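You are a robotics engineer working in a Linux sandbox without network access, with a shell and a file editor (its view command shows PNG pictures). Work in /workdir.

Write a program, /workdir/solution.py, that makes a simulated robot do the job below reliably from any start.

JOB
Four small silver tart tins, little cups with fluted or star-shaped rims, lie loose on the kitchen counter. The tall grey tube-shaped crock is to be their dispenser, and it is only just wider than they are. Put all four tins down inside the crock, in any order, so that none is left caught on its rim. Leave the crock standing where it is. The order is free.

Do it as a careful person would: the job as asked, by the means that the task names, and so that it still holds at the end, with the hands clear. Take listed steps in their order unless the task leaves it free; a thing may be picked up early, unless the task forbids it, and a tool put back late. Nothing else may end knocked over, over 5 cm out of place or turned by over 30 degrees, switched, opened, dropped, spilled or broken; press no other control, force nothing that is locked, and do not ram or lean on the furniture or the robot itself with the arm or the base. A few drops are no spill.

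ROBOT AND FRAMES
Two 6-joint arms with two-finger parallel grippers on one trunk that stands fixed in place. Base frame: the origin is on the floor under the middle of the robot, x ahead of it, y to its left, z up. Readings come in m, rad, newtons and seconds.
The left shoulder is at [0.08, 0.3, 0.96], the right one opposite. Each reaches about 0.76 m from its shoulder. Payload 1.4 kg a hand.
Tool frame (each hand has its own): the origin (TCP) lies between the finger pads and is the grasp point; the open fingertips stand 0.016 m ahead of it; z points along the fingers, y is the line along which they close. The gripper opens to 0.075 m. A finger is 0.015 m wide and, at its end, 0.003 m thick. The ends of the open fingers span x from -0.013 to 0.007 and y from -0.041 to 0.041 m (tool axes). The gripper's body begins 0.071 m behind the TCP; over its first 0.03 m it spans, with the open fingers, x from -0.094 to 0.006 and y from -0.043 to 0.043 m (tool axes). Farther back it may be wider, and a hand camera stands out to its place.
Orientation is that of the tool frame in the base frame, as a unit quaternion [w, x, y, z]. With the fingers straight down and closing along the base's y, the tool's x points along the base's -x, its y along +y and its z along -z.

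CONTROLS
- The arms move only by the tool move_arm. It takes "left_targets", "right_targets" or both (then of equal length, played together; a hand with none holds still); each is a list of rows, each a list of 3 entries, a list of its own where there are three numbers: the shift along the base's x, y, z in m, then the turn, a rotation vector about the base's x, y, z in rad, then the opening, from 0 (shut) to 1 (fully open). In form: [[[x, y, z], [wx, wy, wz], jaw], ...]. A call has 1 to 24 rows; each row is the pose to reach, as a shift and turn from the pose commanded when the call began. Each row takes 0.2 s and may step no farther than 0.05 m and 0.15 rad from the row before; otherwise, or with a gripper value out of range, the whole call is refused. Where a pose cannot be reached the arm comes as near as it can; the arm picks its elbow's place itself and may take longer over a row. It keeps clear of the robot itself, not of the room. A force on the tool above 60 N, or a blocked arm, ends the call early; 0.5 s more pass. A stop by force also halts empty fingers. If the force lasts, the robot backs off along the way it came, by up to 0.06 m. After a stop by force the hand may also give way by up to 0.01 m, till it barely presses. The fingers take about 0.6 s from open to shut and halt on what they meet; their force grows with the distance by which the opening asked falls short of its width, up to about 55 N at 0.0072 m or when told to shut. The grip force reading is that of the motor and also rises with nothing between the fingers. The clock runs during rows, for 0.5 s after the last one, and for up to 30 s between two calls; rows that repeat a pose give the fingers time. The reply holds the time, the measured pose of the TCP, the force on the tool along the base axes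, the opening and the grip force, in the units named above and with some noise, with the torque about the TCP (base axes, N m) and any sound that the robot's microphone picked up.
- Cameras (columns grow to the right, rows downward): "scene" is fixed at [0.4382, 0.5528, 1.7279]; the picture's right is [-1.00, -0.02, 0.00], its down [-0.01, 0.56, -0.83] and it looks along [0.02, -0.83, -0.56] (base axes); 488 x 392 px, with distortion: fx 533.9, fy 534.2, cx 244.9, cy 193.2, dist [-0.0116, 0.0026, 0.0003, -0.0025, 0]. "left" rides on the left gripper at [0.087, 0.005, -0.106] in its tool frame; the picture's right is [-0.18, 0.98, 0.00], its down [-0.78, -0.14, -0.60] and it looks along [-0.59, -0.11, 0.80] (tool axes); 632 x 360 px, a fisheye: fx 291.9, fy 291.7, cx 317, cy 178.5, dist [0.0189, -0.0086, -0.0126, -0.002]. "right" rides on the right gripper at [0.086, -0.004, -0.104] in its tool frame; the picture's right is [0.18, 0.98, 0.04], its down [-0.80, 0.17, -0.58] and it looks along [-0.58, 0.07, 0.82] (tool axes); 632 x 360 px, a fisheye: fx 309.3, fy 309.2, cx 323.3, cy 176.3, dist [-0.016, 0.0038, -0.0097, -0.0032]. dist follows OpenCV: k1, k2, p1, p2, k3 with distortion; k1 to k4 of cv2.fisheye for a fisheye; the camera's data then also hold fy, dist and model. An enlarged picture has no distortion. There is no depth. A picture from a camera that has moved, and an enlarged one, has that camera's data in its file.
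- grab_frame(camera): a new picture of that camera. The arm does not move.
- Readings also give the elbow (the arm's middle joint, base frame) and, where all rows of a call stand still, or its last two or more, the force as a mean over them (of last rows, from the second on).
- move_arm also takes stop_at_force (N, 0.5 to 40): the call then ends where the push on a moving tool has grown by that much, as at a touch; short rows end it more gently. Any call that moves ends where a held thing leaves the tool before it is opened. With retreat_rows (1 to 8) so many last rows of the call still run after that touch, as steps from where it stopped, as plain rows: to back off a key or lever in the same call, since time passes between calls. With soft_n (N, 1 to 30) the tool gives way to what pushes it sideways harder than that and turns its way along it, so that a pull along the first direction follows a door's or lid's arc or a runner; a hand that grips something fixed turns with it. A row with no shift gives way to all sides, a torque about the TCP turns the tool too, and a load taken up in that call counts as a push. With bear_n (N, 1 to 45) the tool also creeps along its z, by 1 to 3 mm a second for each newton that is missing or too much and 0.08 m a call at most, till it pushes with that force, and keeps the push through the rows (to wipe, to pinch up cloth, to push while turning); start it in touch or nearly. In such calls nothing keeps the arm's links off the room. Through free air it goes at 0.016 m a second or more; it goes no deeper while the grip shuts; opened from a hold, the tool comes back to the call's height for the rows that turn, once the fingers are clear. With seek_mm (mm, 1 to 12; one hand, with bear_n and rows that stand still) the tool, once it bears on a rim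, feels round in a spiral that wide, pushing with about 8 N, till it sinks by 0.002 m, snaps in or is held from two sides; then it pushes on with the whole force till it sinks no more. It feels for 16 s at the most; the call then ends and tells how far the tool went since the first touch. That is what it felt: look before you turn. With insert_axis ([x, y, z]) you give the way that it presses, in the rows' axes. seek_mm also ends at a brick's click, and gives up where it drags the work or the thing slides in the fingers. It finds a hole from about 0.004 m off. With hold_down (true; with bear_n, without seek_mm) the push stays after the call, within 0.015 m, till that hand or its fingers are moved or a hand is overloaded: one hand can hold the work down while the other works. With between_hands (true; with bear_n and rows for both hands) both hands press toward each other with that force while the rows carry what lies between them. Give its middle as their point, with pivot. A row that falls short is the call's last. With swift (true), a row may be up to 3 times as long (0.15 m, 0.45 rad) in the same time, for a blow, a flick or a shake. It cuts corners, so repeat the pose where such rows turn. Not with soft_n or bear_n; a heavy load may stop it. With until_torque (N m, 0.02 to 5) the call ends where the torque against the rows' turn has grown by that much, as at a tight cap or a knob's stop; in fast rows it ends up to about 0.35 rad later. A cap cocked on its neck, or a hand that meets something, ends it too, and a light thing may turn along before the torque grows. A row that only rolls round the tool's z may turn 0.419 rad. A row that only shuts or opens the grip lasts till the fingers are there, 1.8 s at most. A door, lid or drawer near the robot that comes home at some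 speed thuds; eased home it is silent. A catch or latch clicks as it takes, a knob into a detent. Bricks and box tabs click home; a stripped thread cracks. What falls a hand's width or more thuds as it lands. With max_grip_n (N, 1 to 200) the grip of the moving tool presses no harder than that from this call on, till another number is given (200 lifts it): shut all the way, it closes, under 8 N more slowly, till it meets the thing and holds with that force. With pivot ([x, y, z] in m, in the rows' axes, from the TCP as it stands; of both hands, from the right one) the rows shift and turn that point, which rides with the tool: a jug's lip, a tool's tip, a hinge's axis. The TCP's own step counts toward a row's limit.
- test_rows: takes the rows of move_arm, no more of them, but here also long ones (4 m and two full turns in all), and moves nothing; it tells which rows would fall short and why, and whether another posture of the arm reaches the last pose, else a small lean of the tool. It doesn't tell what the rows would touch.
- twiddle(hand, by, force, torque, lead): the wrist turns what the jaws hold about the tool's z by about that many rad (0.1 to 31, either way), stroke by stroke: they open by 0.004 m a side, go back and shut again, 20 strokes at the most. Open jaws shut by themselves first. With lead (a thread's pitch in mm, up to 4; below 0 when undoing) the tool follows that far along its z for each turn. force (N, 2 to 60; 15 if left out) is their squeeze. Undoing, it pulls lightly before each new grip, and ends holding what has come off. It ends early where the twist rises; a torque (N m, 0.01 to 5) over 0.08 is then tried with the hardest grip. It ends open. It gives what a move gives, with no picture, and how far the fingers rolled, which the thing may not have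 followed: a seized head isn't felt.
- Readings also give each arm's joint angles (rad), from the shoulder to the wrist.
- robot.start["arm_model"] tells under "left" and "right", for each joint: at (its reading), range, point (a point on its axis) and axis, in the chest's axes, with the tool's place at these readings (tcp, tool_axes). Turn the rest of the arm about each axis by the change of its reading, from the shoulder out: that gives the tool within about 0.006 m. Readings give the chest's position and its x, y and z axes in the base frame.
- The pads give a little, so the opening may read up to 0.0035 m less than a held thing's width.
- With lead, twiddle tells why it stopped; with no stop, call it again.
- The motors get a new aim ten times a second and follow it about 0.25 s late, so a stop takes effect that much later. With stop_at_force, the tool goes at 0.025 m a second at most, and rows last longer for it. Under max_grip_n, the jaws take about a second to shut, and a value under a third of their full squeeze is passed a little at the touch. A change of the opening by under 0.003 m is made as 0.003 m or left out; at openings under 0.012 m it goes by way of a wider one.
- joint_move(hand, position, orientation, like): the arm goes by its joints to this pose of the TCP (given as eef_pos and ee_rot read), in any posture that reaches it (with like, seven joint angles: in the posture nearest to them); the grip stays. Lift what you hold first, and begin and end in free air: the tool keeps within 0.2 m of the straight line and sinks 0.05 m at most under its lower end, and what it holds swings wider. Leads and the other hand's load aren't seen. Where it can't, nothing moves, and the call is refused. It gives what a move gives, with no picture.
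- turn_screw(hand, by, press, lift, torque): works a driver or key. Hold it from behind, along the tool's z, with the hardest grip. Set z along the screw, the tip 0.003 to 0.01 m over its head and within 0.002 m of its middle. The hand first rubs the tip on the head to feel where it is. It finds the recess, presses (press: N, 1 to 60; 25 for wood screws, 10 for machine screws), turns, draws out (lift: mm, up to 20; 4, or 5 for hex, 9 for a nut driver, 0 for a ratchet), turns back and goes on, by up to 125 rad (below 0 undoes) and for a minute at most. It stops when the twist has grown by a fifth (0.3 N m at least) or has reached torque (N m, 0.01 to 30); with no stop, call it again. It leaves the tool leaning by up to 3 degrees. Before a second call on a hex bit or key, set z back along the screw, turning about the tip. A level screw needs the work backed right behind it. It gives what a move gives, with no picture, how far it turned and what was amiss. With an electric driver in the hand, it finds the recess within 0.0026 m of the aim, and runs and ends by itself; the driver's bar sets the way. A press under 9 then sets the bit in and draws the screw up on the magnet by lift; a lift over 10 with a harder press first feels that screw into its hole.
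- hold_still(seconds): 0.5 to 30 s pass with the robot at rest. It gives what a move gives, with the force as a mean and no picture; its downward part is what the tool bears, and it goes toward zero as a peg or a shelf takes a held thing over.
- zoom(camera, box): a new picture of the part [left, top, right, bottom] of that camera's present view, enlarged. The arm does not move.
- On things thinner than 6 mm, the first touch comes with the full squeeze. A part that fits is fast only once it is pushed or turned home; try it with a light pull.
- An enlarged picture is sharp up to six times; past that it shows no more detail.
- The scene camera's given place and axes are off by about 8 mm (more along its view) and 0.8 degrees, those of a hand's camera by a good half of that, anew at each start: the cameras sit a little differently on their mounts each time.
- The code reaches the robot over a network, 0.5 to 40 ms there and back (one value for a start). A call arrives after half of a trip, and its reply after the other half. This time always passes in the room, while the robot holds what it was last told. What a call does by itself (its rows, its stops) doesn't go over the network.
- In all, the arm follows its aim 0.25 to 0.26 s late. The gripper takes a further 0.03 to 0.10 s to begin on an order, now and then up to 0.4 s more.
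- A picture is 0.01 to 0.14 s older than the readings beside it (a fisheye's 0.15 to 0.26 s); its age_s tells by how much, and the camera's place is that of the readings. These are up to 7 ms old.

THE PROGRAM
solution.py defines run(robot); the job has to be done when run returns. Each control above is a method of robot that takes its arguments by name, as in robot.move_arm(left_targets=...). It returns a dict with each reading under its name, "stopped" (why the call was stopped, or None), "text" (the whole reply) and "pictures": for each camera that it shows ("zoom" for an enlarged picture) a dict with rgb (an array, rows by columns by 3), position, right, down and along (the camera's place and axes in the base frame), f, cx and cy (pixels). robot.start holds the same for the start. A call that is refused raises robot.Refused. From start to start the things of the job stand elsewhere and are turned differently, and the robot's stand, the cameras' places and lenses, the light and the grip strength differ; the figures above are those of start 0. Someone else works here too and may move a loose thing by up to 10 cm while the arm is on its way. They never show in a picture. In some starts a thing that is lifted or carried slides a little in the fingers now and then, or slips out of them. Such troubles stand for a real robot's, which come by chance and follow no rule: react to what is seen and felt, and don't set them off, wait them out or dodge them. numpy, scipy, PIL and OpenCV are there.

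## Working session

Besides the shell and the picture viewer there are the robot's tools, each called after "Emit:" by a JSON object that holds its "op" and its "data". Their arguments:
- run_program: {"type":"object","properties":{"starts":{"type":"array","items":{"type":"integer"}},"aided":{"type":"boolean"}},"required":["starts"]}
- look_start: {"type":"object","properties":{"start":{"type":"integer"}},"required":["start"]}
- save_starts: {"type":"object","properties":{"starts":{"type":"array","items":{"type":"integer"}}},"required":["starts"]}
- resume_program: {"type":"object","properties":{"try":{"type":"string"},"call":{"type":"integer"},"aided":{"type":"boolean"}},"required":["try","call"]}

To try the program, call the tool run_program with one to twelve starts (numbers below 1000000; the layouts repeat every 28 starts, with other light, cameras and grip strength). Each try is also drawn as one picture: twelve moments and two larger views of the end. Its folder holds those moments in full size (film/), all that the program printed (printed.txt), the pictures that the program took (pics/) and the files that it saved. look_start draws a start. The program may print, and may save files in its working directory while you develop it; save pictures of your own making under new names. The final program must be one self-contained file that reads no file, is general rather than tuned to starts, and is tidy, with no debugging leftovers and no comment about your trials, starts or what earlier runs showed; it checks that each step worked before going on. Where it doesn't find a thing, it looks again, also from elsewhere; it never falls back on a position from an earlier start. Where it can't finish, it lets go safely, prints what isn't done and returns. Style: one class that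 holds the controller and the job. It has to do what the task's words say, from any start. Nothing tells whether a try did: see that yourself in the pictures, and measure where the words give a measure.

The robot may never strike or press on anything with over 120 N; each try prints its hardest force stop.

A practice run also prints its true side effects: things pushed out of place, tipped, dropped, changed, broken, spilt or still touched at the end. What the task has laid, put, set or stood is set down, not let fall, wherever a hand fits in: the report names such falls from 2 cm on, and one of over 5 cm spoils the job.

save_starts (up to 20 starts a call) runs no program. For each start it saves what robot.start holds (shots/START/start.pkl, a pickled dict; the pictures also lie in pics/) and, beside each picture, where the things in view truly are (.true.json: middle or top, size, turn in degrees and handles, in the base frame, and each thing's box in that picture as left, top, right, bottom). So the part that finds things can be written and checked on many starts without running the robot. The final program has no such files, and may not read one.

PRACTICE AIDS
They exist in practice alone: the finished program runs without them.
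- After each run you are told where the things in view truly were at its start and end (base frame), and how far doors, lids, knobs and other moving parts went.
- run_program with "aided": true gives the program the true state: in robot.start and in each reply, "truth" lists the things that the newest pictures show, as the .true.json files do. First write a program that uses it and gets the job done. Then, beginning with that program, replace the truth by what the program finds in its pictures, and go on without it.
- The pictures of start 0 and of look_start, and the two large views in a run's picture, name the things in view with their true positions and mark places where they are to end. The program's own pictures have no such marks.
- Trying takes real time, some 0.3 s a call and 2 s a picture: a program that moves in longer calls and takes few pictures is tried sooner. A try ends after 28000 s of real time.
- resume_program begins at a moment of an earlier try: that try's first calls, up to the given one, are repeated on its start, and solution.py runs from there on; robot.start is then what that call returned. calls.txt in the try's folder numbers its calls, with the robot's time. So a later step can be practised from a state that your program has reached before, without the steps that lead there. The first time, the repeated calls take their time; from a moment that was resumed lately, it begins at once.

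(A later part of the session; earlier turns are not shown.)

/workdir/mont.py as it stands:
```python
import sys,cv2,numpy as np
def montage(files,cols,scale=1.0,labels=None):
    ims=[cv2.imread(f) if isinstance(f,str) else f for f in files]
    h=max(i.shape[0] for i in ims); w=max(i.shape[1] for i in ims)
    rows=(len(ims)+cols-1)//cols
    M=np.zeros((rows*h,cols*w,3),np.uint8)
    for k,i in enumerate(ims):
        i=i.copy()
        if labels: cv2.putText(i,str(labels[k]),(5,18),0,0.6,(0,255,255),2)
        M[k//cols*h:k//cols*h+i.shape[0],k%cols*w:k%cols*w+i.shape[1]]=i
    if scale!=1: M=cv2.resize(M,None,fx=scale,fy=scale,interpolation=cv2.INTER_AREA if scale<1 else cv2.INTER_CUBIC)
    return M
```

View /workdir/v/m0.jpg

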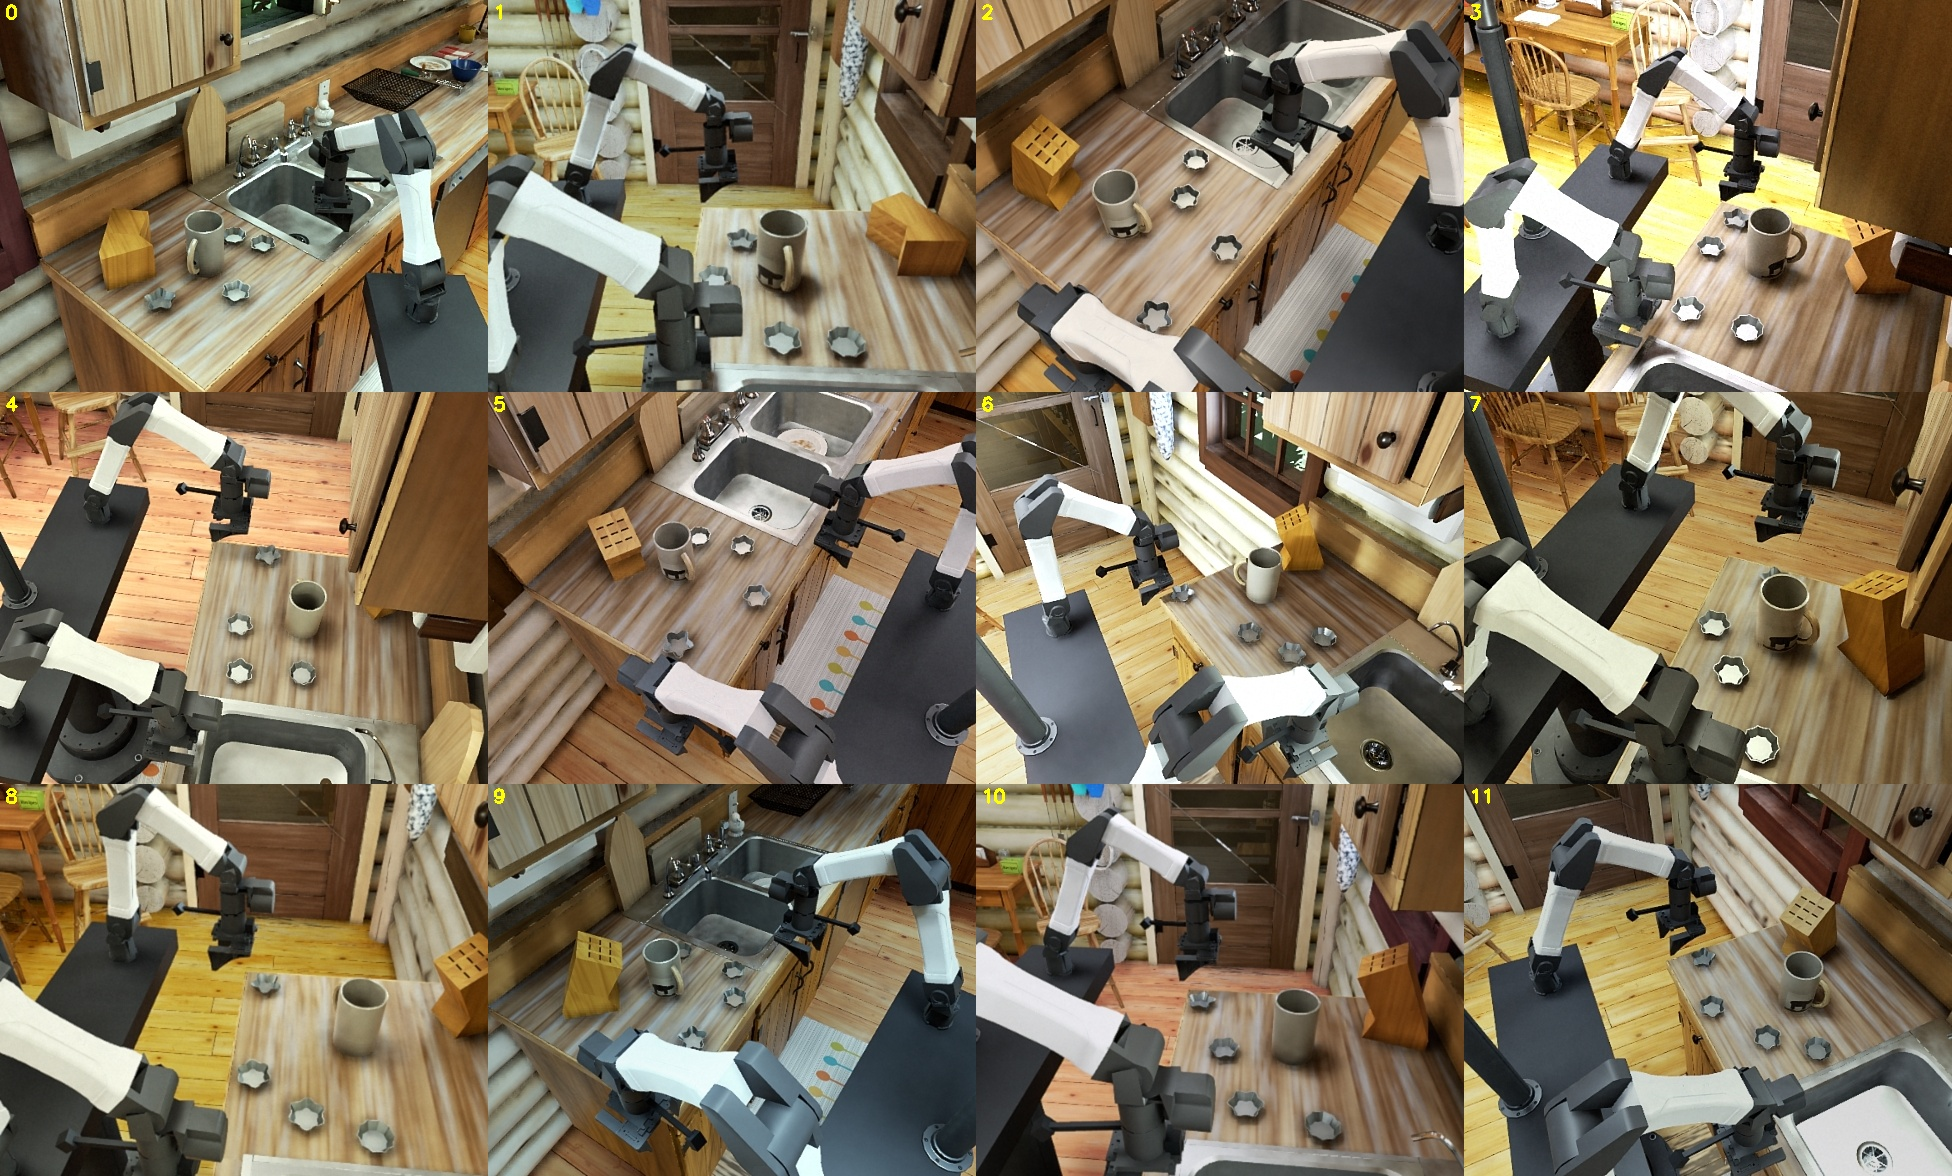

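View /workdir/v/m1.jpg

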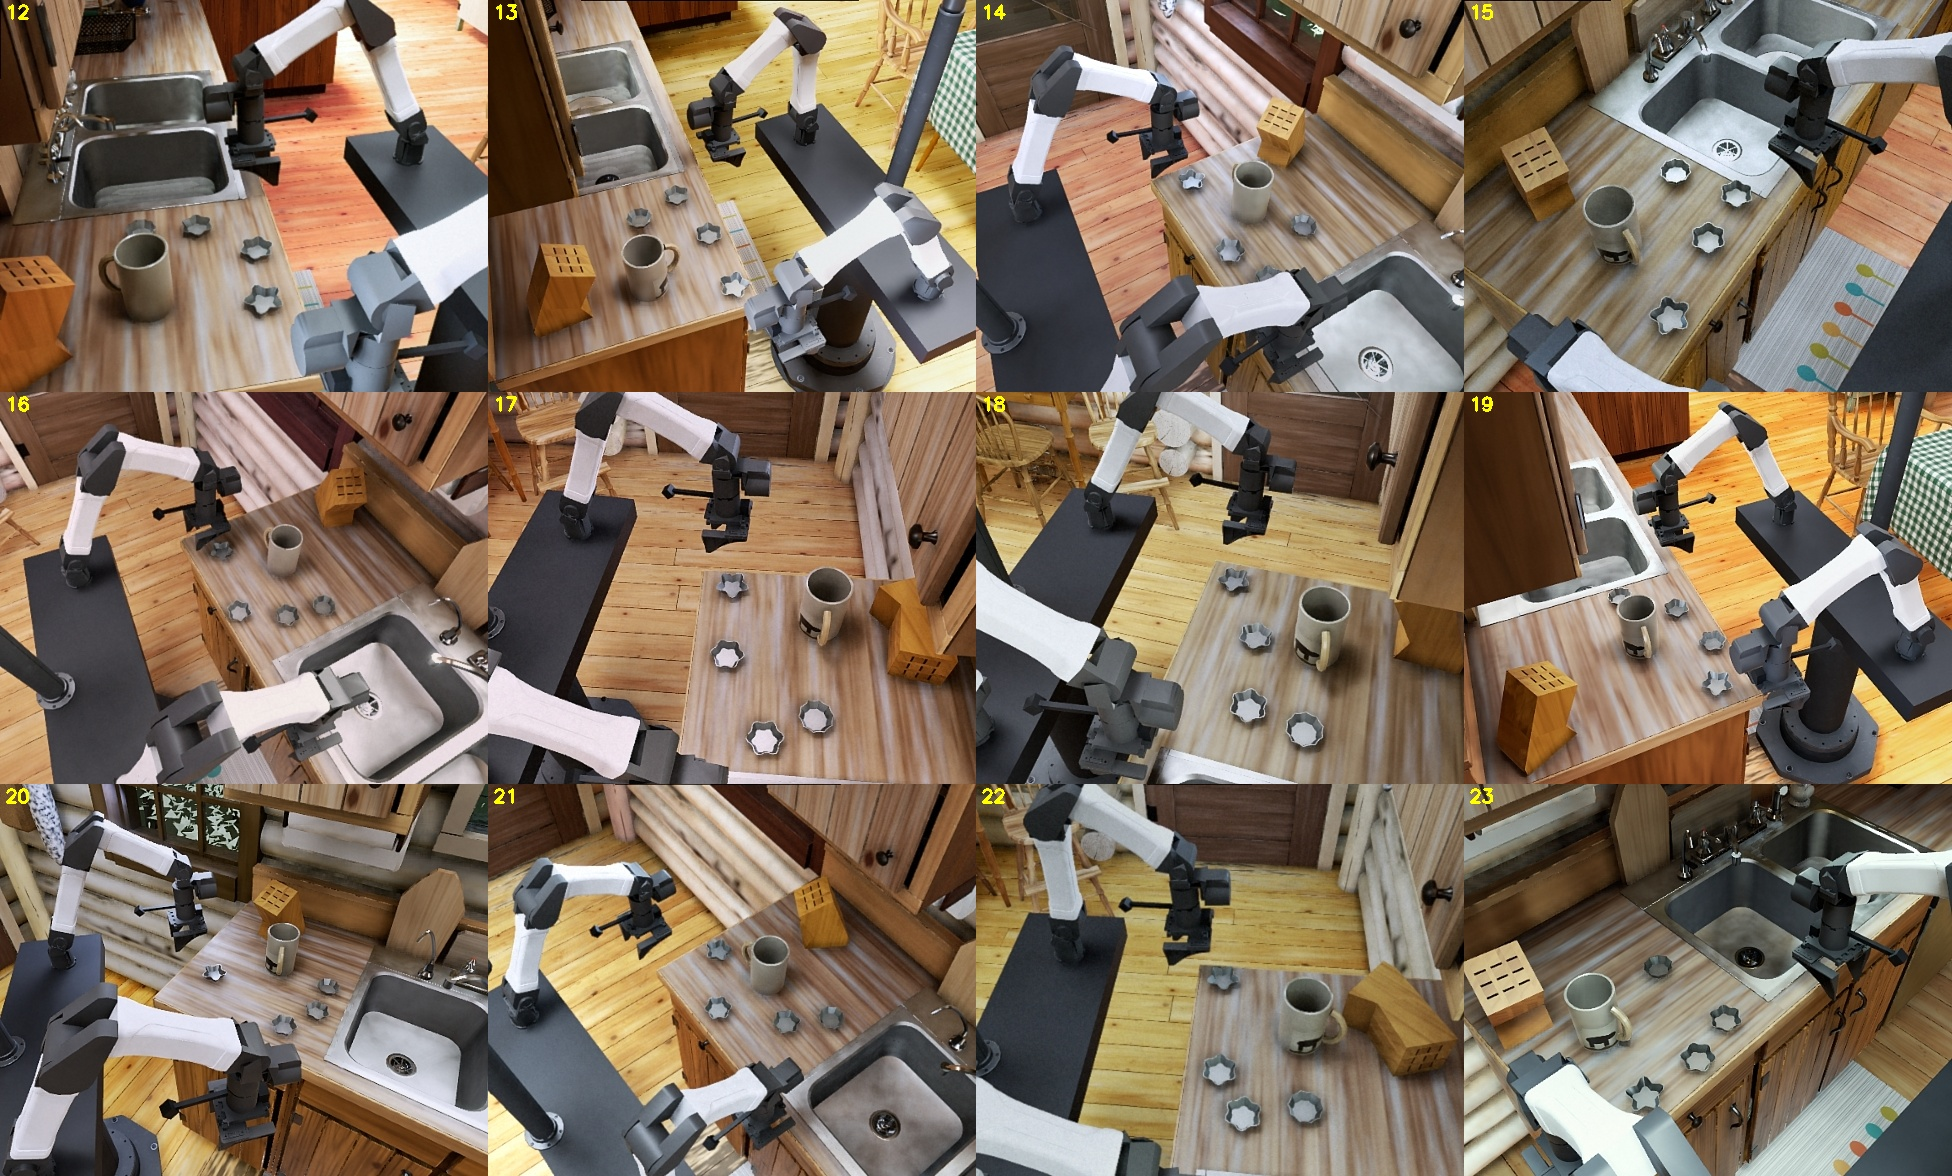

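```bash
cd /workdir; cat > kin.py <<'E'
import numpy as np, pickle, json
from scipy.spatial.transform import Rotation as Rot
def truth(s):
    t=json.load(open(f'shots/{s}/pics/000_scene.true.json'))['things']
    return [x for x in t if x['name']=='tart tin'],[x for x in t if 'crock' in x['name']][0]
def mintilt(r,z,L=0.512):
    for th in np.radians(np.arange(0,110,1)):
        j4=np.array([r-0.02,z-0.96])-0.2405*np.array([np.sin(th),-np.cos(th)])-0.044*np.array([-np.cos(th),-np.sin(th)])
        if np.linalg.norm(j4)<L: return round(np.degrees(th))
if __name__=='__main__':
  for s in range(28):
    tins,c=truth(s)
    out=[]
    for sy in (0.3,-0.3):
        r=np.hypot(c['centre'][0]-0.06,c['centre'][1]-sy)
        o=f"{'L' if sy>0 else 'R'} crock r={r:.2f} tilt={mintilt(r,c['foot_top_z'][1]+0.025)} tins "
        o+=' '.join(f"{mintilt(np.hypot(t['centre'][0]-0.06,t['centre'][1]-sy),t['centre'][2])}" for t in tins)
        out.append(o)
    print(s,' | '.join(f'{o:55s}' for o in out))
E
python3 kin.py
cat > solution.py <<'E'
import numpy as np, pickle, time
from scipy.spatial.transform import Rotation as Rot
def run(robot):
    s=robot.start
    print(s['truth'])
    tr=s['truth']
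    if isinstance(tr,dict): tr=tr.get('scene',tr)
    if isinstance(tr,dict): tr=tr['things']
    cam=s['pictures']['scene']
    def proj(p):
        d=np.array(p)-cam['position']
        return cam['cx']+cam['f']*d@cam['right']/(d@cam['along']), cam['cy']+cam['f']*d@cam['down']/(d@cam['along'])
    out=[]
    pts=[t['centre'] for t in tr if t['name'] in('tart tin','utensil crock')]
    seen=[]
    for p in pts+[list(np.array(s['left_eef_pos'])+[0.04,0,0.05])]:
        if p in seen: continue
        seen.append(p)
        u,v=proj(p)
        h=40 if len(seen)<6 else 50
        box=[int(np.clip(u-h,0,488-2*h)),int(np.clip(v-h,0,392-2*h))]; box+= [box[0]+2*h,box[1]+2*h]
        t=time.time()
        r=robot.zoom(camera='scene',box=box)
        print(box,time.time()-t,r['text'],{k:(v if k!='rgb' else v.shape) for k,v in r['pictures']['zoom'].items()})
    r=robot.move_arm(left_targets=[[[0,0,0.04],[0,0,0],1],[[0,0,0.08],[0,0,0],1]])
    print(r['text'], r.keys(), r['pictures'].keys())
    r=robot.test_rows(left_targets=[[[0.4,0,0.04],[0,0,0],1]])
    print(r)
    r=robot.grab_frame(camera='left')
    print(r['text'], r.keys(), r['pictures'].keys())
    r=robot.zoom(camera='left',box=[200,80,480,260])
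    print(r['text'],{k:(v if k!='rgb' else v.shape) for k,v in r['pictures']['zoom'].items()})
E
```

```text
0 L crock r=0.88 tilt=None tins None None None 87         | R crock r=0.52 tilt=29 tins 0 9 28 0                   
1 L crock r=0.61 tilt=51 tins 55 None 5 10                | R crock r=0.54 tilt=38 tins 4 29 25 0                  
2 L crock r=0.61 tilt=45 tins 37 64 0 4                   | R crock r=0.64 tilt=52 tins 18 20 31 0                 
3 L crock r=0.59 tilt=50 tins 34 58 0 0                   | R crock r=0.63 tilt=57 tins 0 20 37 13                 
4 L crock r=0.63 tilt=49 tins 34 62 4 13                  | R crock r=0.71 tilt=68 tins 12 45 71 22                
5 L crock r=0.68 tilt=64 tins 55 82 11 17                 | R crock r=0.66 tilt=61 tins 16 44 48 2                 
6 L crock r=0.58 tilt=45 tins 46 73 0 20                  | R crock r=0.73 tilt=78 tins 25 48 45 24                
7 L crock r=0.52 tilt=26 tins 14 48 0 0                   | R crock r=0.57 tilt=37 tins 0 5 37 0                   
8 L crock r=0.61 tilt=50 tins 46 85 0 17                  | R crock r=0.69 tilt=66 tins 16 40 40 0                 
9 L crock r=0.66 tilt=56 tins 47 None 5 24                | R crock r=0.66 tilt=57 tins 12 51 29 6                 
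10 L crock r=0.64 tilt=52 tins 46 None 0 16                | R crock r=0.70 tilt=67 tins 18 46 38 23                
11 L crock r=0.68 tilt=63 tins 32 63 0 0                   | R crock r=0.64 tilt=55 tins 8 23 45 10                 
12 L crock r=0.72 tilt=73 tins 59 None 11 25               | R crock r=0.71 tilt=70 tins 16 41 22 2                 
13 L crock r=0.65 tilt=58 tins 52 71 2 22                  | R crock r=0.67 tilt=63 tins 0 29 32 8                  
14 L crock r=0.56 tilt=41 tins 43 60 0 19                  | R crock r=0.63 tilt=54 tins 3 44 43 4                  
15 L crock r=0.60 tilt=43 tins 44 71 0 22                  | R crock r=0.66 tilt=55 tins 1 33 24 8                  
16 L crock r=0.56 tilt=37 tins 29 51 0 0                   | R crock r=0.70 tilt=66 tins 21 41 47 7                 
17 L crock r=0.63 tilt=52 tins 52 63 0 11                  | R crock r=0.73 tilt=75 tins 17 41 39 14                
18 L crock r=0.68 tilt=64 tins 49 81 0 24                  | R crock r=0.64 tilt=55 tins 7 28 27 19                 
19 L crock r=0.65 tilt=56 tins 29 71 7 5                   | R crock r=0.69 tilt=66 tins 18 34 57 29                
20 L crock r=0.64 tilt=55 tins 74 None 0 51                | R crock r=0.74 tilt=80 tins 56 None 34 31              
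21 L crock r=0.63 tilt=54 tins 51 None 19 11               | R crock r=0.63 tilt=54 tins 16 35 50 8                 
22 L crock r=0.59 tilt=44 tins 27 43 0 5                   | R crock r=0.66 tilt=60 tins 2 27 41 3                  
23 L crock r=0.60 tilt=44 tins 28 71 0 8                   | R crock r=0.71 tilt=69 tins 9 53 34 15                 
24 L crock r=0.69 tilt=69 tins 67 None 10 20               | R crock r=0.64 tilt=57 tins 13 31 17 0                 
25 L crock r=0.60 tilt=46 tins 29 61 0 1                   | R crock r=0.63 tilt=53 tins 0 19 30 11                 
26 L crock r=0.62 tilt=52 tins 47 60 21 18                 | R crock r=0.57 tilt=42 tins 0 16 45 0                  
27 L crock r=0.57 tilt=36 tins 31 46 5 0                   | R crock r=0.61 tilt=44 tins 0 16 40 0                  
```

Emit:
{"op": "run_program", "data": {"starts": [17], "aided": true}}

```text
start 17: the program ran to its end; ended at 1 s after 10 calls; force stops 0; side effects: none; picture: runs/003_start17/film.png
truly, at the start (base frame, m): tart tin middle [0.577, -0.149, 0.86], turned -168.0 degrees; utensil crock middle [0.663, 0.103, 0.919], turned 3.0 degrees; tart tin middle [0.667, -0.092, 0.86], turned -169.0 degrees; tart tin middle [0.463, 0.188, 0.86], turned -9.0 degrees; tart tin middle [0.481, 0.011, 0.86], turned 63.0 degrees; candle drawer middle [0.59, 0.045, 0.733], slid to 0.0 (shut 0.0, open 0.334)
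truly, at the end (base frame, m): tart tin middle [0.577, -0.149, 0.86], turned -168.0 degrees; utensil crock middle [0.663, 0.103, 0.919], turned 3.0 degrees; tart tin middle [0.667, -0.092, 0.86], turned -169.0 degrees; tart tin middle [0.463, 0.188, 0.86], turned -9.0 degrees; tart tin middle [0.481, 0.011, 0.86], turned 63.0 degrees; candle drawer middle [0.59, 0.045, 0.733], slid to 0.0 (shut 0.0, open 0.334)
truly, parts that move: candle drawer slides from 0 (shut) to 334 (open) mm: 0 at the start, 0 to 0 on the way, 0 at the end
4, 1.0, 0.004]
right_contact_force: [0.1, -0.6, 0.6]
right_ft_torque: [-0.03, 0.02, 0.04]
right_opening: 0.075
right_grip_force: 0.0
right_joint angles: [0.005, 0.466, 0.0, 1.632, 1.044, 1.564, -0.003]
right_elbow: [0.199, -0.2988, 1.1961]
left joints allow a turn about the tool's z of: [2.094, -2.094]
chest position: [0.0, 0.0, 0.9601]
chest axes: [[1.0, 0.0, 0.0], [0.0, 1.0, 0.0], [0.0, 0.0, 1.0]] dict_keys(['stopped', 'text', 'time', 'left_eef_pos', 'left_ee_rot', 'left_contact_force', 'left_ft_torque', 'left_opening', 'left_grip_force', 'left_joint angles', 'left_elbow', 'right_eef_pos', 'right_ee_rot', 'right_contact_force', 'right_ft_torque', 'right_opening', 'right_grip_force', 'right_joint angles', 'right_elbow', "left joints allow a turn about the tool's z of", 'chest position', 'chest axes', 'truth', 'pictures']) dict_keys([])
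{'stopped': None, 'text': 'left hand would fall short: row 1 (row 1: joint 4 at its end (1 is at the shoulder); short by 0.353 m and 0.0 rad; no clear posture reaches the last pose from here)', 'left hand would fall short': 'row 1 (row 1: joint 4 at its end (1 is at the shoulder); short by 0.353 m and 0.0 rad; no clear posture reaches the last pose from here)', 'truth': [{'name': 'tart tin', 'centre': [0.577, -0.149, 0.86], 'size': [0.067, 0.067, 0.02], 'yaw': -168.0, 'tilt': 0, 'foot_top_z': [0.85, 0.87]}, {'name': 'utensil crock', 'centre': [0.663, 0.103, 0.919], 'size': [0.092, 0.133, 0.139], 'yaw': 3.0, 'tilt': 0, 'foot_top_z': [0.85, 0.989]}, {'name': 'tart tin', 'centre': [0.667, -0.092, 0.86], 'size': [0.067, 0.067, 0.02], 'yaw': -169.0, 'tilt': 0, 'foot_top_z': [0.85, 0.87]}, {'name': 'tart tin', 'centre': [0.463, 0.188, 0.86], 'size': [0.067, 0.067, 0.02], 'yaw': -9.0, 'tilt': 0, 'foot_top_z': [0.85, 0.87]}, {'name': 'tart tin', 'centre': [0.481, 0.011, 0.86], 'size': [0.067, 0.067, 0.02], 'yaw': 63.0, 'tilt': 0, 'foot_top_z': [0.85, 0.87]}, {'name': 'candle drawer', 'centre': [0.59, 0.045, 0.733], 'handles': [[0.398, 0.027, 0.749]], 'moves': 'slides', 'axis': [-1.0, -0.09, 0.0], 'now': 0.0, 'shut_open': [0.0, 0.334]}], 'pictures': {}}
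taken dict_keys(['stopped', 'text', 'taken', 'truth', 'pictures']) dict_keys(['left'])
2.01 times; it has an f, cx and cy of its own {'position': array([0.3162, 0.3091, 1.0723]), 'right': array([0.1457, 0.9891, 0.0214]), 'down': array([ 0.7541, -0.125 ,  0.6447]), 'along': array([ 0.6404, -0.0777, -0.7642]), 'f': 653.4, 'cx': 252.4, 'cy': 349.7, 'age_s': 0.239, 'rgb': (632, 632, 3)}
```

```bash
cd /workdir; ls -R runs/003_start17; cat runs/003_start17/calls.txt; grep -n "times" runs/003_start17/printed.txt | cut -c1-420; python3 -c "
from mont import *
import glob
fs=sorted(glob.glob('runs/003_start17/pics/*zoom*.png'))
cv2.imwrite('v/z.jpg',montage(fs,4,0.75))
"
```

```text
runs/003_start17:
calls.txt
film
film.png
pics
printed.txt
solution.py

runs/003_start17/film:
00_0s.png
01_0s.png
02_0s.png
03_0s.png
04_0s.png
05_0s.png
06_1s.png
07_1s.png
08_1s.png
09_1s.png
10_1s.png
11_1s.png

runs/003_start17/pics:
000_left.json
000_left.png
000_right.json
000_right.png
000_scene.json
000_scene.png
001_zoom.json
001_zoom.png
002_zoom.json
002_zoom.png
003_zoom.json
003_zoom.png
004_zoom.json
004_zoom.png
005_zoom.json
005_zoom.png
006_zoom.json
006_zoom.png
009_left.json
009_left.png
010_zoom.json
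010_zoom.png
1 0.0 s zoom
2 0.1 s zoom
3 0.1 s zoom
4 0.1 s zoom
5 0.2 s zoom
6 0.2 s zoom
7 1.1 s move_arm
8 1.2 s test_rows
9 1.2 s grab_frame
10 1.2 s zoom
2:[233, 301, 313, 381] 0.4967007637023926 4.91 times; it has an f, cx and cy of its own {'position': array([ 0.5619, -0.4872,  1.7325]), 'right': array([0.9855, 0.1696, 0.    ]), 'down': array([ 0.1357, -0.7885, -0.5999]), 'along': array([-0.1017,  0.5912, -0.8001]), 'f': 2440.5, 'cx': 51.2, 'cy': -506.2, 'age_s': 0.118, 'rgb': (392, 488, 3)}
3:[294, 175, 374, 255] 0.33177971839904785 4.91 times; it has an f, cx and cy of its own {'position': array([ 0.5619, -0.4872,  1.7325]), 'right': array([0.9855, 0.1696, 0.    ]), 'down': array([ 0.1357, -0.7885, -0.5999]), 'along': array([-0.1017,  0.5912, -0.8001]), 'f': 2443.1, 'cx': -249.0, 'cy': 109.9, 'age_s': 0.105, 'rgb': (392, 488, 3)}
4:[285, 279, 365, 359] 0.32653141021728516 4.91 times; it has an f, cx and cy of its own {'position': array([ 0.5619, -0.4872,  1.7325]), 'right': array([0.9855, 0.1696, 0.    ]), 'down': array([ 0.1357, -0.7885, -0.5999]), 'along': array([-0.1017,  0.5912, -0.8001]), 'f': 2443.1, 'cx': -204.9, 'cy': -399.2, 'age_s': 0.111, 'rgb': (392, 488, 3)}
5:[201, 147, 281, 227] 0.37407660484313965 4.92 times; it has an f, cx and cy of its own {'position': array([ 0.5619, -0.4872,  1.7325]), 'right': array([0.9855, 0.1696, 0.    ]), 'down': array([ 0.1357, -0.7885, -0.5999]), 'along': array([-0.1017,  0.5912, -0.8001]), 'f': 2445.7, 'cx': 207.9, 'cy': 246.6, 'age_s': 0.108, 'rgb': (392, 488, 3)}
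6:[196, 216, 276, 296] 0.32758092880249023 4.92 times; it has an f, cx and cy of its own {'position': array([ 0.5619, -0.4872,  1.7325]), 'right': array([0.9855, 0.1696, 0.    ]), 'down': array([ 0.1357, -0.7885, -0.5999]), 'along': array([-0.1017,  0.5912, -0.8001]), 'f': 2445.7, 'cx': 232.7, 'cy': -91.0, 'age_s': 0.104, 'rgb': (392, 488, 3)}
7:[186, 73, 286, 173] 0.32050395011901855 3.93 times; it has an f, cx and cy of its own {'position': array([ 0.5619, -0.4872,  1.7325]), 'right': array([0.9855, 0.1696, 0.    ]), 'down': array([ 0.1357, -0.7885, -0.5999]), 'along': array([-0.1017,  0.5912, -0.8001]), 'f': 1952.8, 'cx': 234.9, 'cy': 487.1, 'age_s': 0.101, 'rgb': (392, 488, 3)}
30:2.01 times; it has an f, cx and cy of its own {'position': array([0.3162, 0.3091, 1.0723]), 'right': array([0.1457, 0.9891, 0.0214]), 'down': array([ 0.7541, -0.125 ,  0.6447]), 'along': array([ 0.6404, -0.0777, -0.7642]), 'f': 653.4, 'cx': 252.4, 'cy': 349.7, 'age_s': 0.239, 'rgb': (632, 632, 3)}
```

View /workdir/v/z.jpg

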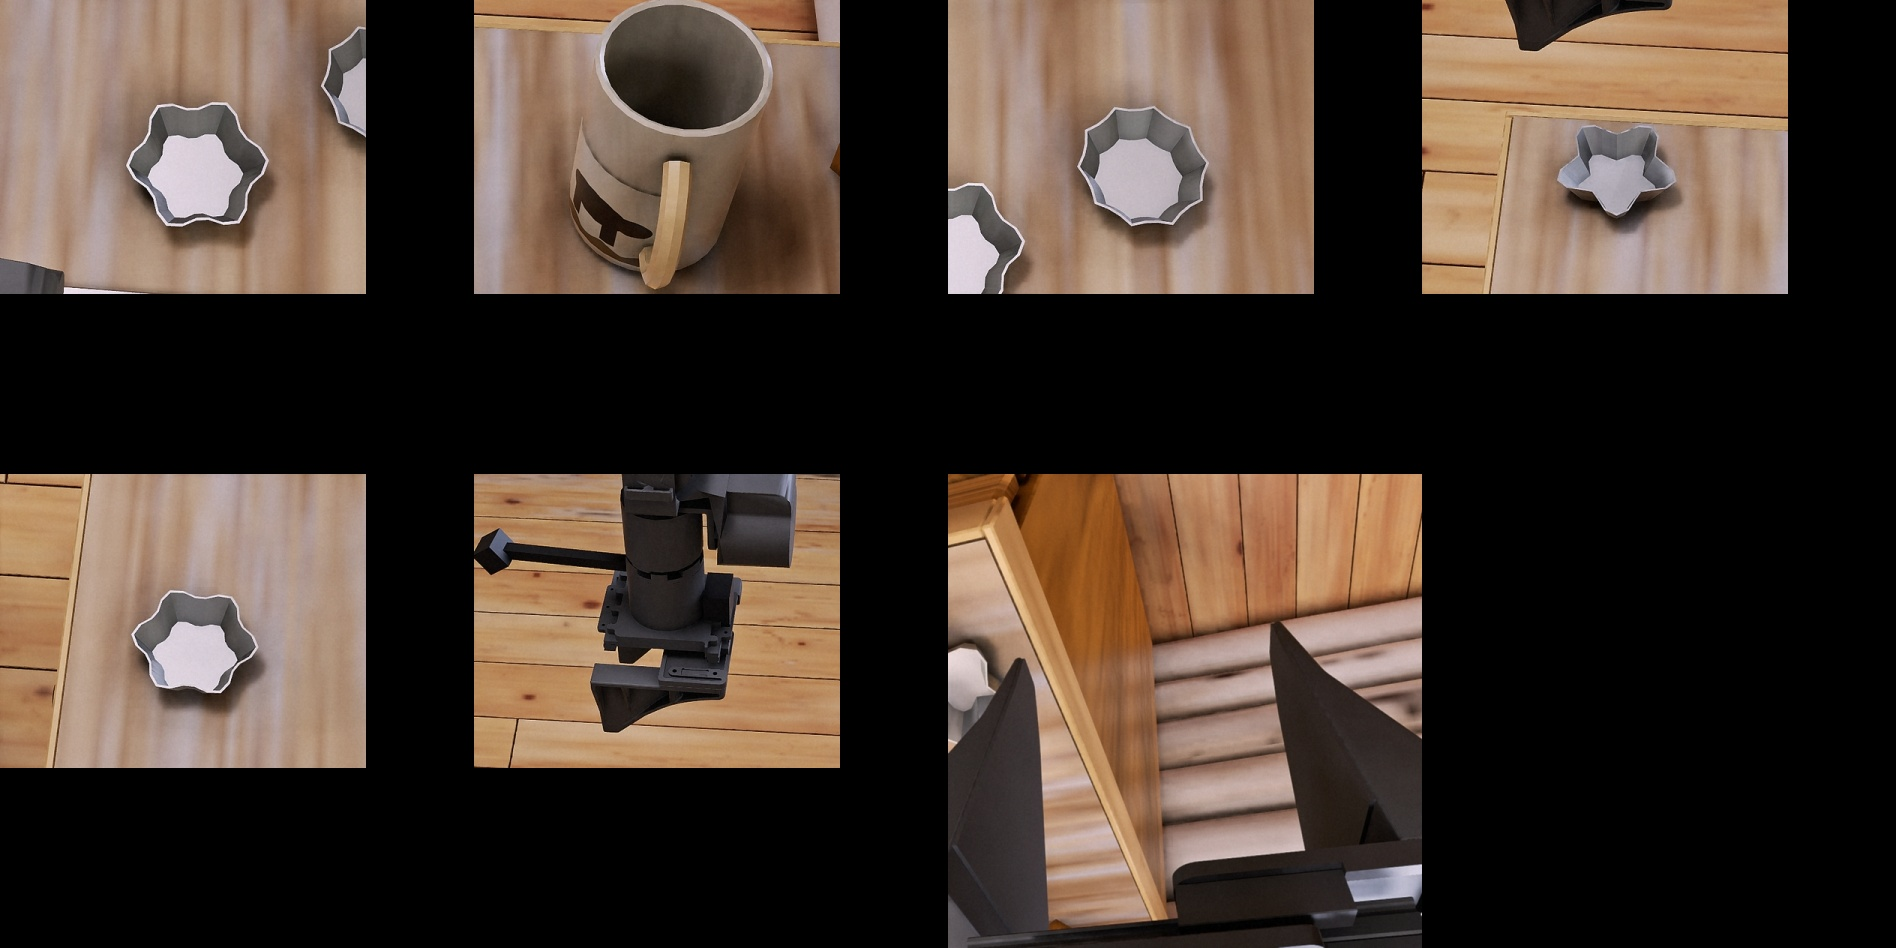

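```bash
cd /workdir; cat > lib0.py <<'E'
import numpy as np, pickle, time, cv2
from scipy.spatial.transform import Rotation as Rot

def unit(v):
    v=np.asarray(v,float); return v/np.linalg.norm(v)
def quatR(q): return Rot.from_quat([q[1],q[2],q[3],q[0]]).as_matrix()
def rv(v): return Rot.from_rotvec(v).as_matrix()
DOWN=np.diag([-1.,1,-1])
BASE={'left':np.array([0.06,0.3,0.96]),'right':np.array([0.06,-0.3,0.96])}
def orient(az,tilt,roll):
    return rv([0,0,az])@rv([0,-tilt,0])@DOWN@rv([0,0,roll])
def aim(hand,p,tilt,roll):
    """orientation with the wrist straight"""
    d=np.asarray(p)-BASE[hand]
    az=np.arctan2(d[1],d[0])+np.arcsin(0.044*np.sin(roll)/np.hypot(d[0],d[1]))*-1
    return orient(az,tilt,roll)
class Bot:
    def __init__(s,robot):
        s.r=robot; s.last=robot.start; s.log=[]; s.truth=robot.start.get('truth')
        s.scene=robot.start['pictures'].get('scene')
        s.jaw={h:min(1,s.last[h+'_opening']/0.075) for h in BASE}
    def pose(s,h): return np.array(s.last[h+'_eef_pos']),quatR(s.last[h+'_ee_rot'])
    def move(s,h,p=None,R=None,jaw=None,step=0.04,rstep=0.13,hold=0,**kw):
        p0,R0=s.pose(h)
        dp=np.zeros(3) if p is None else np.asarray(p)-p0
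        w=np.zeros(3) if R is None else Rot.from_matrix(R@R0.T).as_rotvec()
        if jaw is not None: s.jaw[h]=jaw
        n=max(1,int(np.ceil(max(np.linalg.norm(dp)/step,np.linalg.norm(w)/rstep))))
        k=0
        while k<n:
            m=min(24-hold,n-k)
            rows=[[list(map(float,dp*(i+1)/n)),list(map(float,w*(i+1)/n)),float(s.jaw[h])] for i in range(m)]
            k+=m
            if k==n: rows+=[rows[-1]]*hold
            s.last=s.r.move_arm(**{h+'_targets':rows},**kw)
            if s.last['stopped']:
                print('STOP',s.last['stopped']); break
        p1,R1=s.pose(h)
        e=p1-(p0+dp); er=Rot.from_matrix(R1@(rv(w)@R0).T).as_rotvec()
        extra=[l for l in s.last['text'].split('\n') if not l.startswith(('time','left','right','chest'))]
        print(f"t={s.last['time']} {h} d={np.round(dp*1000,1)} at {p1} err mm {np.round(e*1000,1)} deg {np.round(np.degrees(er),1)} F {s.last[h+'_contact_force']} open {s.last[h+'_opening']} g {s.last[h+'_grip_force']}",extra or '')
        return s.last
    def settle(s,h,p,R,n=2,**kw):
        for i in range(n): s.move(h,p,R,**kw)
    def keep(s,tag,r,key):
        s.truth=r.get('truth')
        s.log.append(dict(tag=tag,pic=r['pictures'][key],truth=r.get('truth'),state={k:v for k,v in s.last.items() if k not in('pictures','truth','text')}))
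        return r['pictures'][key]
    def grab(s,cam,tag=''): return s.keep(cam+':'+tag,s.r.grab_frame(camera=cam),cam)
    def zoom(s,cam,box,tag=''): return s.keep(cam+'z:'+tag,s.r.zoom(camera=cam,box=[int(b) for b in box]),'zoom')
    def szoom(s,p,k=5,tag=''):
        cam=s.scene; d=np.array(p)-cam['position']
        u,v=cam['cx']+cam['f']*d@cam['right']/(d@cam['along']), cam['cy']+cam['f']*d@cam['down']/(d@cam['along'])
        w,h=int(488/k),int(392/k)
        l,t=int(np.clip(u-w/2,0,488-w)),int(np.clip(v-h/2,0,392-h))
        return s.zoom('scene',[l,t,l+w,t+h],tag)
    def save(s,name='log.pkl'): pickle.dump(s.log,open(name,'wb'))
    def tins(s): return [t for t in s.truth if t['name']=='tart tin']
    def crock(s): return [t for t in s.truth if 'crock' in t['name']][0]
rad=np.radians
E
cat > e1.py <<'E'
def run(robot):
    b=Bot(robot)
    p,R=b.pose('left')
    b.move('left',p+[-0.03,0,0.12])
    P=np.array([0.55,0.15,1.17])
    view=unit(P-b.scene['position'])
    z=unit(np.array([1,0,0])-view*view[0])
    R=np.column_stack([np.cross(view,z),view,z])
    b.settle('left',P,R,3)
    b.szoom(P-z*0.06,4,'side'); b.szoom(P-z*0.12,2.2,'side')
    R2=R@rv([0,0,np.pi/2])
    b.settle('left',P,R2,3)
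    b.szoom(P-z*0.06,4,'top'); b.szoom(P-z*0.12,2.2,'top')
    b.move('left',jaw=0.0); b.szoom(P-z*0.06,4,'top')
    b.grab('left')
    b.move('left',jaw=0.3); b.szoom(P-z*0.06,4,'top')
    b.grab('left')
    for d in ([0.002,0,0],[0.002,0,0],[0.002,0,0],[-0.002,0,0],[-0.002,0,0],[-0.002,0,0],[0,0.002,0],[0,0.002,0],[0,0.002,0],[0,0.002,0],[0,-0.002,0],[0,-0.002,0],[0,-0.002,0],[0,-0.002,0],[0,-0.002,0],[0,0,0.002],[0,0,0.002],[0,0,0.002],[0,0,0.002],[0,0,-0.002],[0,0,-0.002],[0,0,-0.002],[0,0,-0.002],[0,0,-0.002],[0,0,-0.002]):
        b.move('left',b.pose('left')[0]+d); print(b.last['left_joint angles'])
    b.save()
E
cat lib0.py e1.py > solution.py
```

```text
(no output)
```

Emit:
{"op": "run_program", "data": {"starts": [10], "aided": true}}

```text
start 10: the program ran to its end; ended at 31 s after 42 calls; force stops 0; side effects: none; picture: runs/004_start10/film.png
truly, at the start (base frame, m): tart tin middle [0.574, -0.118, 0.852], turned 63.0 degrees; utensil crock middle [0.659, 0.067, 0.91], turned -168.0 degrees; tart tin middle [0.707, -0.153, 0.852], turned -169.0 degrees; tart tin middle [0.453, 0.197, 0.852], turned -62.0 degrees; tart tin middle [0.521, 0.031, 0.852], turned 70.0 degrees; candle drawer middle [0.6, 0.06, 0.726], slid to 0.0 (shut 0.0, open 0.336)
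truly, at the end (base frame, m): tart tin middle [0.574, -0.118, 0.852], turned 63.0 degrees; utensil crock middle [0.659, 0.067, 0.91], turned -168.0 degrees; tart tin middle [0.707, -0.153, 0.852], turned -169.0 degrees; tart tin middle [0.453, 0.197, 0.852], turned -62.0 degrees; tart tin middle [0.521, 0.031, 0.852], turned 70.0 degrees; enamel mug middle [0.811, 0.147, 1.327], turned -148.0 degrees; enamel mug middle [0.81, 0.027, 1.327], turned -147.0 degrees; paper towel roll middle [0.879, -0.024, 1.216], turned to 0.0 degrees (shut 0.0, open 360.0); slotted wooden block middle [0.876, 0.144, 0.943], turned -15.0 degrees; candle drawer middle [0.6, 0.06, 0.726], slid to 0.0 (shut 0.0, open 0.336)
truly, parts that move: candle drawer slides from 0 (shut) to 336 (open) mm: 0 at the start, 0 to 0 on the way, 0 at the end; paper towel roll turns from 0 (shut) to 360 (open) degrees: 0 at the start, 0 to 0 on the way, 0 at the end
.5513 0.1505 1.162 ] err mm [-0.5  0.6  0.1] deg [0. 0. 0.] F [1.7, 1.1, -0.4] open 0.022 g 0.1 
[0.536, 0.138, 0.0, 1.827, -0.367, 2.126, -1.21]
t=22.3 left d=[ 0. -2.  0.] at [0.5513 0.1503 1.1619] err mm [ 0.   1.8 -0.1] deg [0. 0. 0.] F [-1.2, 1.6, 0.0] open 0.022 g 0.0 
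[0.536, 0.138, 0.0, 1.827, -0.367, 2.126, -1.21]
t=23.1 left d=[ 0. -2.  0.] at [0.5502 0.1485 1.1618] err mm [-1.1  0.2 -0.1] deg [-0.   0.1 -0.1] F [-0.8, 2.3, -0.6] open 0.022 g 0.2 
[0.543, 0.138, 0.0, 1.827, -0.367, 2.129, -1.21]
t=23.8 left d=[ 0. -2.  0.] at [0.5495 0.1474 1.1622] err mm [-0.7  0.9  0.4] deg [ 0.  -0.1  0.1] F [-1.2, 0.9, -0.1] open 0.022 g 0.0 
[0.546, 0.138, 0.0, 1.827, -0.365, 2.133, -1.21]
t=24.5 left d=[0. 0. 2.] at [0.5497 0.1471 1.1638] err mm [ 0.2 -0.3 -0.4] deg [-0.1 -0.2 -0.1] F [-2.7, 2.8, -1.4] open 0.022 g 0.1 
[0.546, 0.138, 0.0, 1.822, -0.365, 2.133, -1.21]
t=25.3 left d=[0. 0. 2.] at [0.5501 0.147  1.1675] err mm [ 0.4 -0.1  1.7] deg [-0.2 -0.3 -0. ] F [-1.7, 3.3, -2.0] open 0.022 g 0.1 
[0.546, 0.138, 0.0, 1.813, -0.361, 2.133, -1.21]
t=26.0 left d=[0. 0. 2.] at [0.5496 0.1462 1.169 ] err mm [-0.5 -0.8 -0.5] deg [0. 0. 0.] F [-1.7, 0.9, -1.3] open 0.022 g 0.1 
[0.548, 0.136, 0.0, 1.808, -0.358, 2.135, -1.21]
t=26.7 left d=[0. 0. 2.] at [0.5503 0.1462 1.1713] err mm [0.7 0.  0.3] deg [-0.1  0.2  0. ] F [-2.4, 2.0, -4.0] open 0.022 g 0.1 
[0.548, 0.138, 0.0, 1.796, -0.344, 2.135, -1.21]
t=27.5 left d=[ 0.  0. -2.] at [0.5502 0.1461 1.1712] err mm [-0.1 -0.1  1.9] deg [0. 0. 0.] F [-0.4, 2.2, -0.5] open 0.022 g 0.1 
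[0.548, 0.138, 0.0, 1.798, -0.344, 2.135, -1.21]
t=28.2 left d=[ 0.  0. -2.] at [0.5502 0.1461 1.1712] err mm [0. 0. 2.] deg [0. 0. 0.] F [-1.3, 0.6, -0.1] open 0.022 g 0.1 
[0.548, 0.138, 0.0, 1.798, -0.344, 2.135, -1.21]
t=28.9 left d=[ 0.  0. -2.] at [0.55   0.146  1.1716] err mm [-0.2 -0.1  2.4] deg [-0.  -0.3 -0. ] F [4.9, -1.8, 3.5] open 0.022 g 0.0 
[0.548, 0.136, 0.0, 1.799, -0.351, 2.136, -1.21]
t=29.7 left d=[ 0.  0. -2.] at [0.5499 0.1459 1.1704] err mm [-0.1 -0.1  0.8] deg [0. 0. 0.] F [1.3, -0.2, 1.5] open 0.022 g 0.0 
[0.548, 0.138, 0.0, 1.805, -0.358, 2.136, -1.21]
t=30.4 left d=[ 0.  0. -2.] at [0.5497 0.1462 1.1682] err mm [-0.2  0.3 -0.2] deg [0. 0. 0.] F [1.4, 0.5, 2.7] open 0.022 g 0.0 
[0.548, 0.138, 0.0, 1.813, -0.365, 2.136, -1.21]
t=31.1 left d=[ 0.  0. -2.] at [0.5492 0.1463 1.1664] err mm [-0.5  0.1  0.2] deg [-0.2 -0.1 -0. ] F [3.3, -1.3, 2.4] open 0.022 g 0.2 
[0.548, 0.138, 0.0, 1.82, -0.374, 2.136, -1.21]
```

```bash
cd /workdir; grep "^t=" runs/004_start10/printed.txt | head -22 | cut -c1-150; python3 -c "
from mont import *
from lib0 import *
L=pickle.load(open('runs/004_start10/log.pkl','rb'))
ims=[]
for e in L:
    c=e['pic']; im=cv2.cvtColor(c['rgb'],cv2.COLOR_RGB2BGR)
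    if e['tag'].startswith('scenez'):
        k=1.3
        im=cv2.resize(im,None,fx=k,fy=k,interpolation=cv2.INTER_CUBIC)
        im=(255*(im/255.)**0.7).astype(np.uint8)
        p=np.array(e['state']['left_eef_pos']);R=quatR(e['state']['left_ee_rot'])
        for a in np.arange(-0.1,0.11,0.02):
          for z in np.arange(-0.16,0.021,0.02):
            q=p+R@([a,0,z] if 'side' in e['tag'] else [0,a,z]); d=q-c['position']
            u,v=c['cx']+c['f']*d@c['right']/(d@c['along']), c['cy']+c['f']*d@c['down']/(d@c['along'])
            cv2.circle(im,(int(u*k),int(v*k)),3 if abs(a)+abs(z)<1e-6 else 1,(0,255,0),-1)
    ims.append(im)
cv2.imwrite('v/z.jpg',montage(ims,3))
"
```

```text
t=1.4 left d=[-30.   0. 120.] at [0.3668 0.298  1.0012] err mm [ 0.8 -0.5 -5.7] deg [ 0.   0.8 -0. ] F [-2.3, -0.2, -2.4] open 0.075 g 0.0 
t=4.5 left d=[ 183.2 -148.   168.8] at [0.547  0.1502 1.1813] err mm [-3.   0.2 11.3] deg [-0.4 -1.1 -0. ] F [0.8, 0.4, 3.1] open 0.075 g 0.0 
t=5.2 left d=[  3.   -0.2 -11.3] at [0.5508 0.1502 1.1697] err mm [ 0.8  0.2 -0.3] deg [ 0.1 -0.2  0.3] F [-3.4, 1.1, -1.3] open 0.075 g 0.1 
t=6.0 left d=[-0.8 -0.2  0.3] at [0.5505 0.1497 1.1698] err mm [ 0.5 -0.3 -0.2] deg [ 0.  -0.2  0.2] F [-0.3, 0.2, 1.3] open 0.075 g 0.0 
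t=9.1 left d=[-0.5  0.3  0.2] at [0.5504 0.1523 1.1697] err mm [ 0.4  2.3 -0.3] deg [-0.  -0.1  0.7] F [1.4, -0.6, 1.8] open 0.075 g 0.0 
t=9.9 left d=[-0.4 -2.3  0.3] at [0.5505 0.1507 1.1697] err mm [ 0.5  0.7 -0.3] deg [-0.2 -0.1  0.3] F [3.1, -1.1, 1.2] open 0.075 g 0.0 
t=10.6 left d=[-0.5 -0.7  0.3] at [0.5505 0.1506 1.1696] err mm [ 0.5  0.6 -0.4] deg [-0.  -0.1  0.3] F [0.3, -0.1, 0.4] open 0.075 g 0.1 
t=11.8 left d=[0. 0. 0.] at [0.5508 0.149  1.1685] err mm [ 0.3 -1.6 -1.1] deg [-0.1  0.2 -0.6] F [0.8, -0.1, 1.4] open 0.0 g 39.3 
t=12.8 left d=[0. 0. 0.] at [0.5508 0.1489 1.1684] err mm [ 0.  -0.1 -0.1] deg [ 0.1 -0.   0.1] F [0.2, 0.5, 0.4] open 0.022 g 0.1 
t=13.6 left d=[2. 0. 0.] at [0.551  0.1492 1.1682] err mm [-1.8  0.3 -0.2] deg [0.1 0.  0.1] F [-3.3, 2.3, -0.7] open 0.022 g 0.0 
t=14.3 left d=[2. 0. 0.] at [0.5527 0.1496 1.1665] err mm [-0.3  0.4 -1.7] deg [ 0.3  0.3 -0.1] F [-0.6, -0.8, 0.7] open 0.022 g 0.1 
t=15.0 left d=[2. 0. 0.] at [0.5529 0.149  1.1646] err mm [-1.8 -0.6 -1.9] deg [ 0.   0.2 -0.1] F [-3.2, 1.9, -1.0] open 0.022 g 0.1 
t=15.8 left d=[-2.  0.  0.] at [0.5526 0.1485 1.1647] err mm [ 1.7 -0.5  0.1] deg [ 0.  -0.  -0.1] F [-1.5, 0.4, 0.2] open 0.022 g 0.0 
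t=16.5 left d=[-2.  0.  0.] at [0.5524 0.1476 1.1651] err mm [ 1.8 -0.9  0.4] deg [0. 0. 0.] F [0.0, 0.3, -0.1] open 0.022 g 0.0 
t=17.2 left d=[-2.  0.  0.] at [0.5523 0.1476 1.165 ] err mm [ 1.9  0.  -0.1] deg [ 0.  -0.1 -0. ] F [1.7, -1.3, 1.6] open 0.022 g 0.0 
t=17.9 left d=[0. 2. 0.] at [0.5522 0.1479 1.1643] err mm [-0.1 -1.7 -0.7] deg [-0.   0.1  0. ] F [4.1, -1.5, 1.0] open 0.022 g 0.1 
t=18.7 left d=[0. 2. 0.] at [0.5519 0.1495 1.1628] err mm [-0.3 -0.4 -1.5] deg [0.1 0.2 0.1] F [4.1, -2.0, 0.4] open 0.022 g 0.1 
t=19.4 left d=[0. 2. 0.] at [0.5519 0.1502 1.1626] err mm [ 0.  -1.3 -0.2] deg [ 0.   0.  -0.2] F [1.2, -0.8, 0.4] open 0.022 g 0.1 
t=20.1 left d=[0. 2. 0.] at [0.552  0.153  1.1621] err mm [ 0.1  0.8 -0.5] deg [0.  0.  0.1] F [3.9, -1.8, 0.3] open 0.022 g 0.2 
t=20.9 left d=[ 0. -2.  0.] at [0.5518 0.1519 1.1619] err mm [-0.2  0.9 -0.2] deg [ 0.   0.  -0.2] F [1.4, -1.1, 1.9] open 0.022 g 0.1 
t=21.6 left d=[ 0. -2.  0.] at [0.5513 0.1505 1.162 ] err mm [-0.5  0.6  0.1] deg [0. 0. 0.] F [1.7, 1.1, -0.4] open 0.022 g 0.1 
t=22.3 left d=[ 0. -2.  0.] at [0.5513 0.1503 1.1619] err mm [ 0.   1.8 -0.1] deg [0. 0. 0.] F [-1.2, 1.6, 0.0] open 0.022 g 0.0 
```

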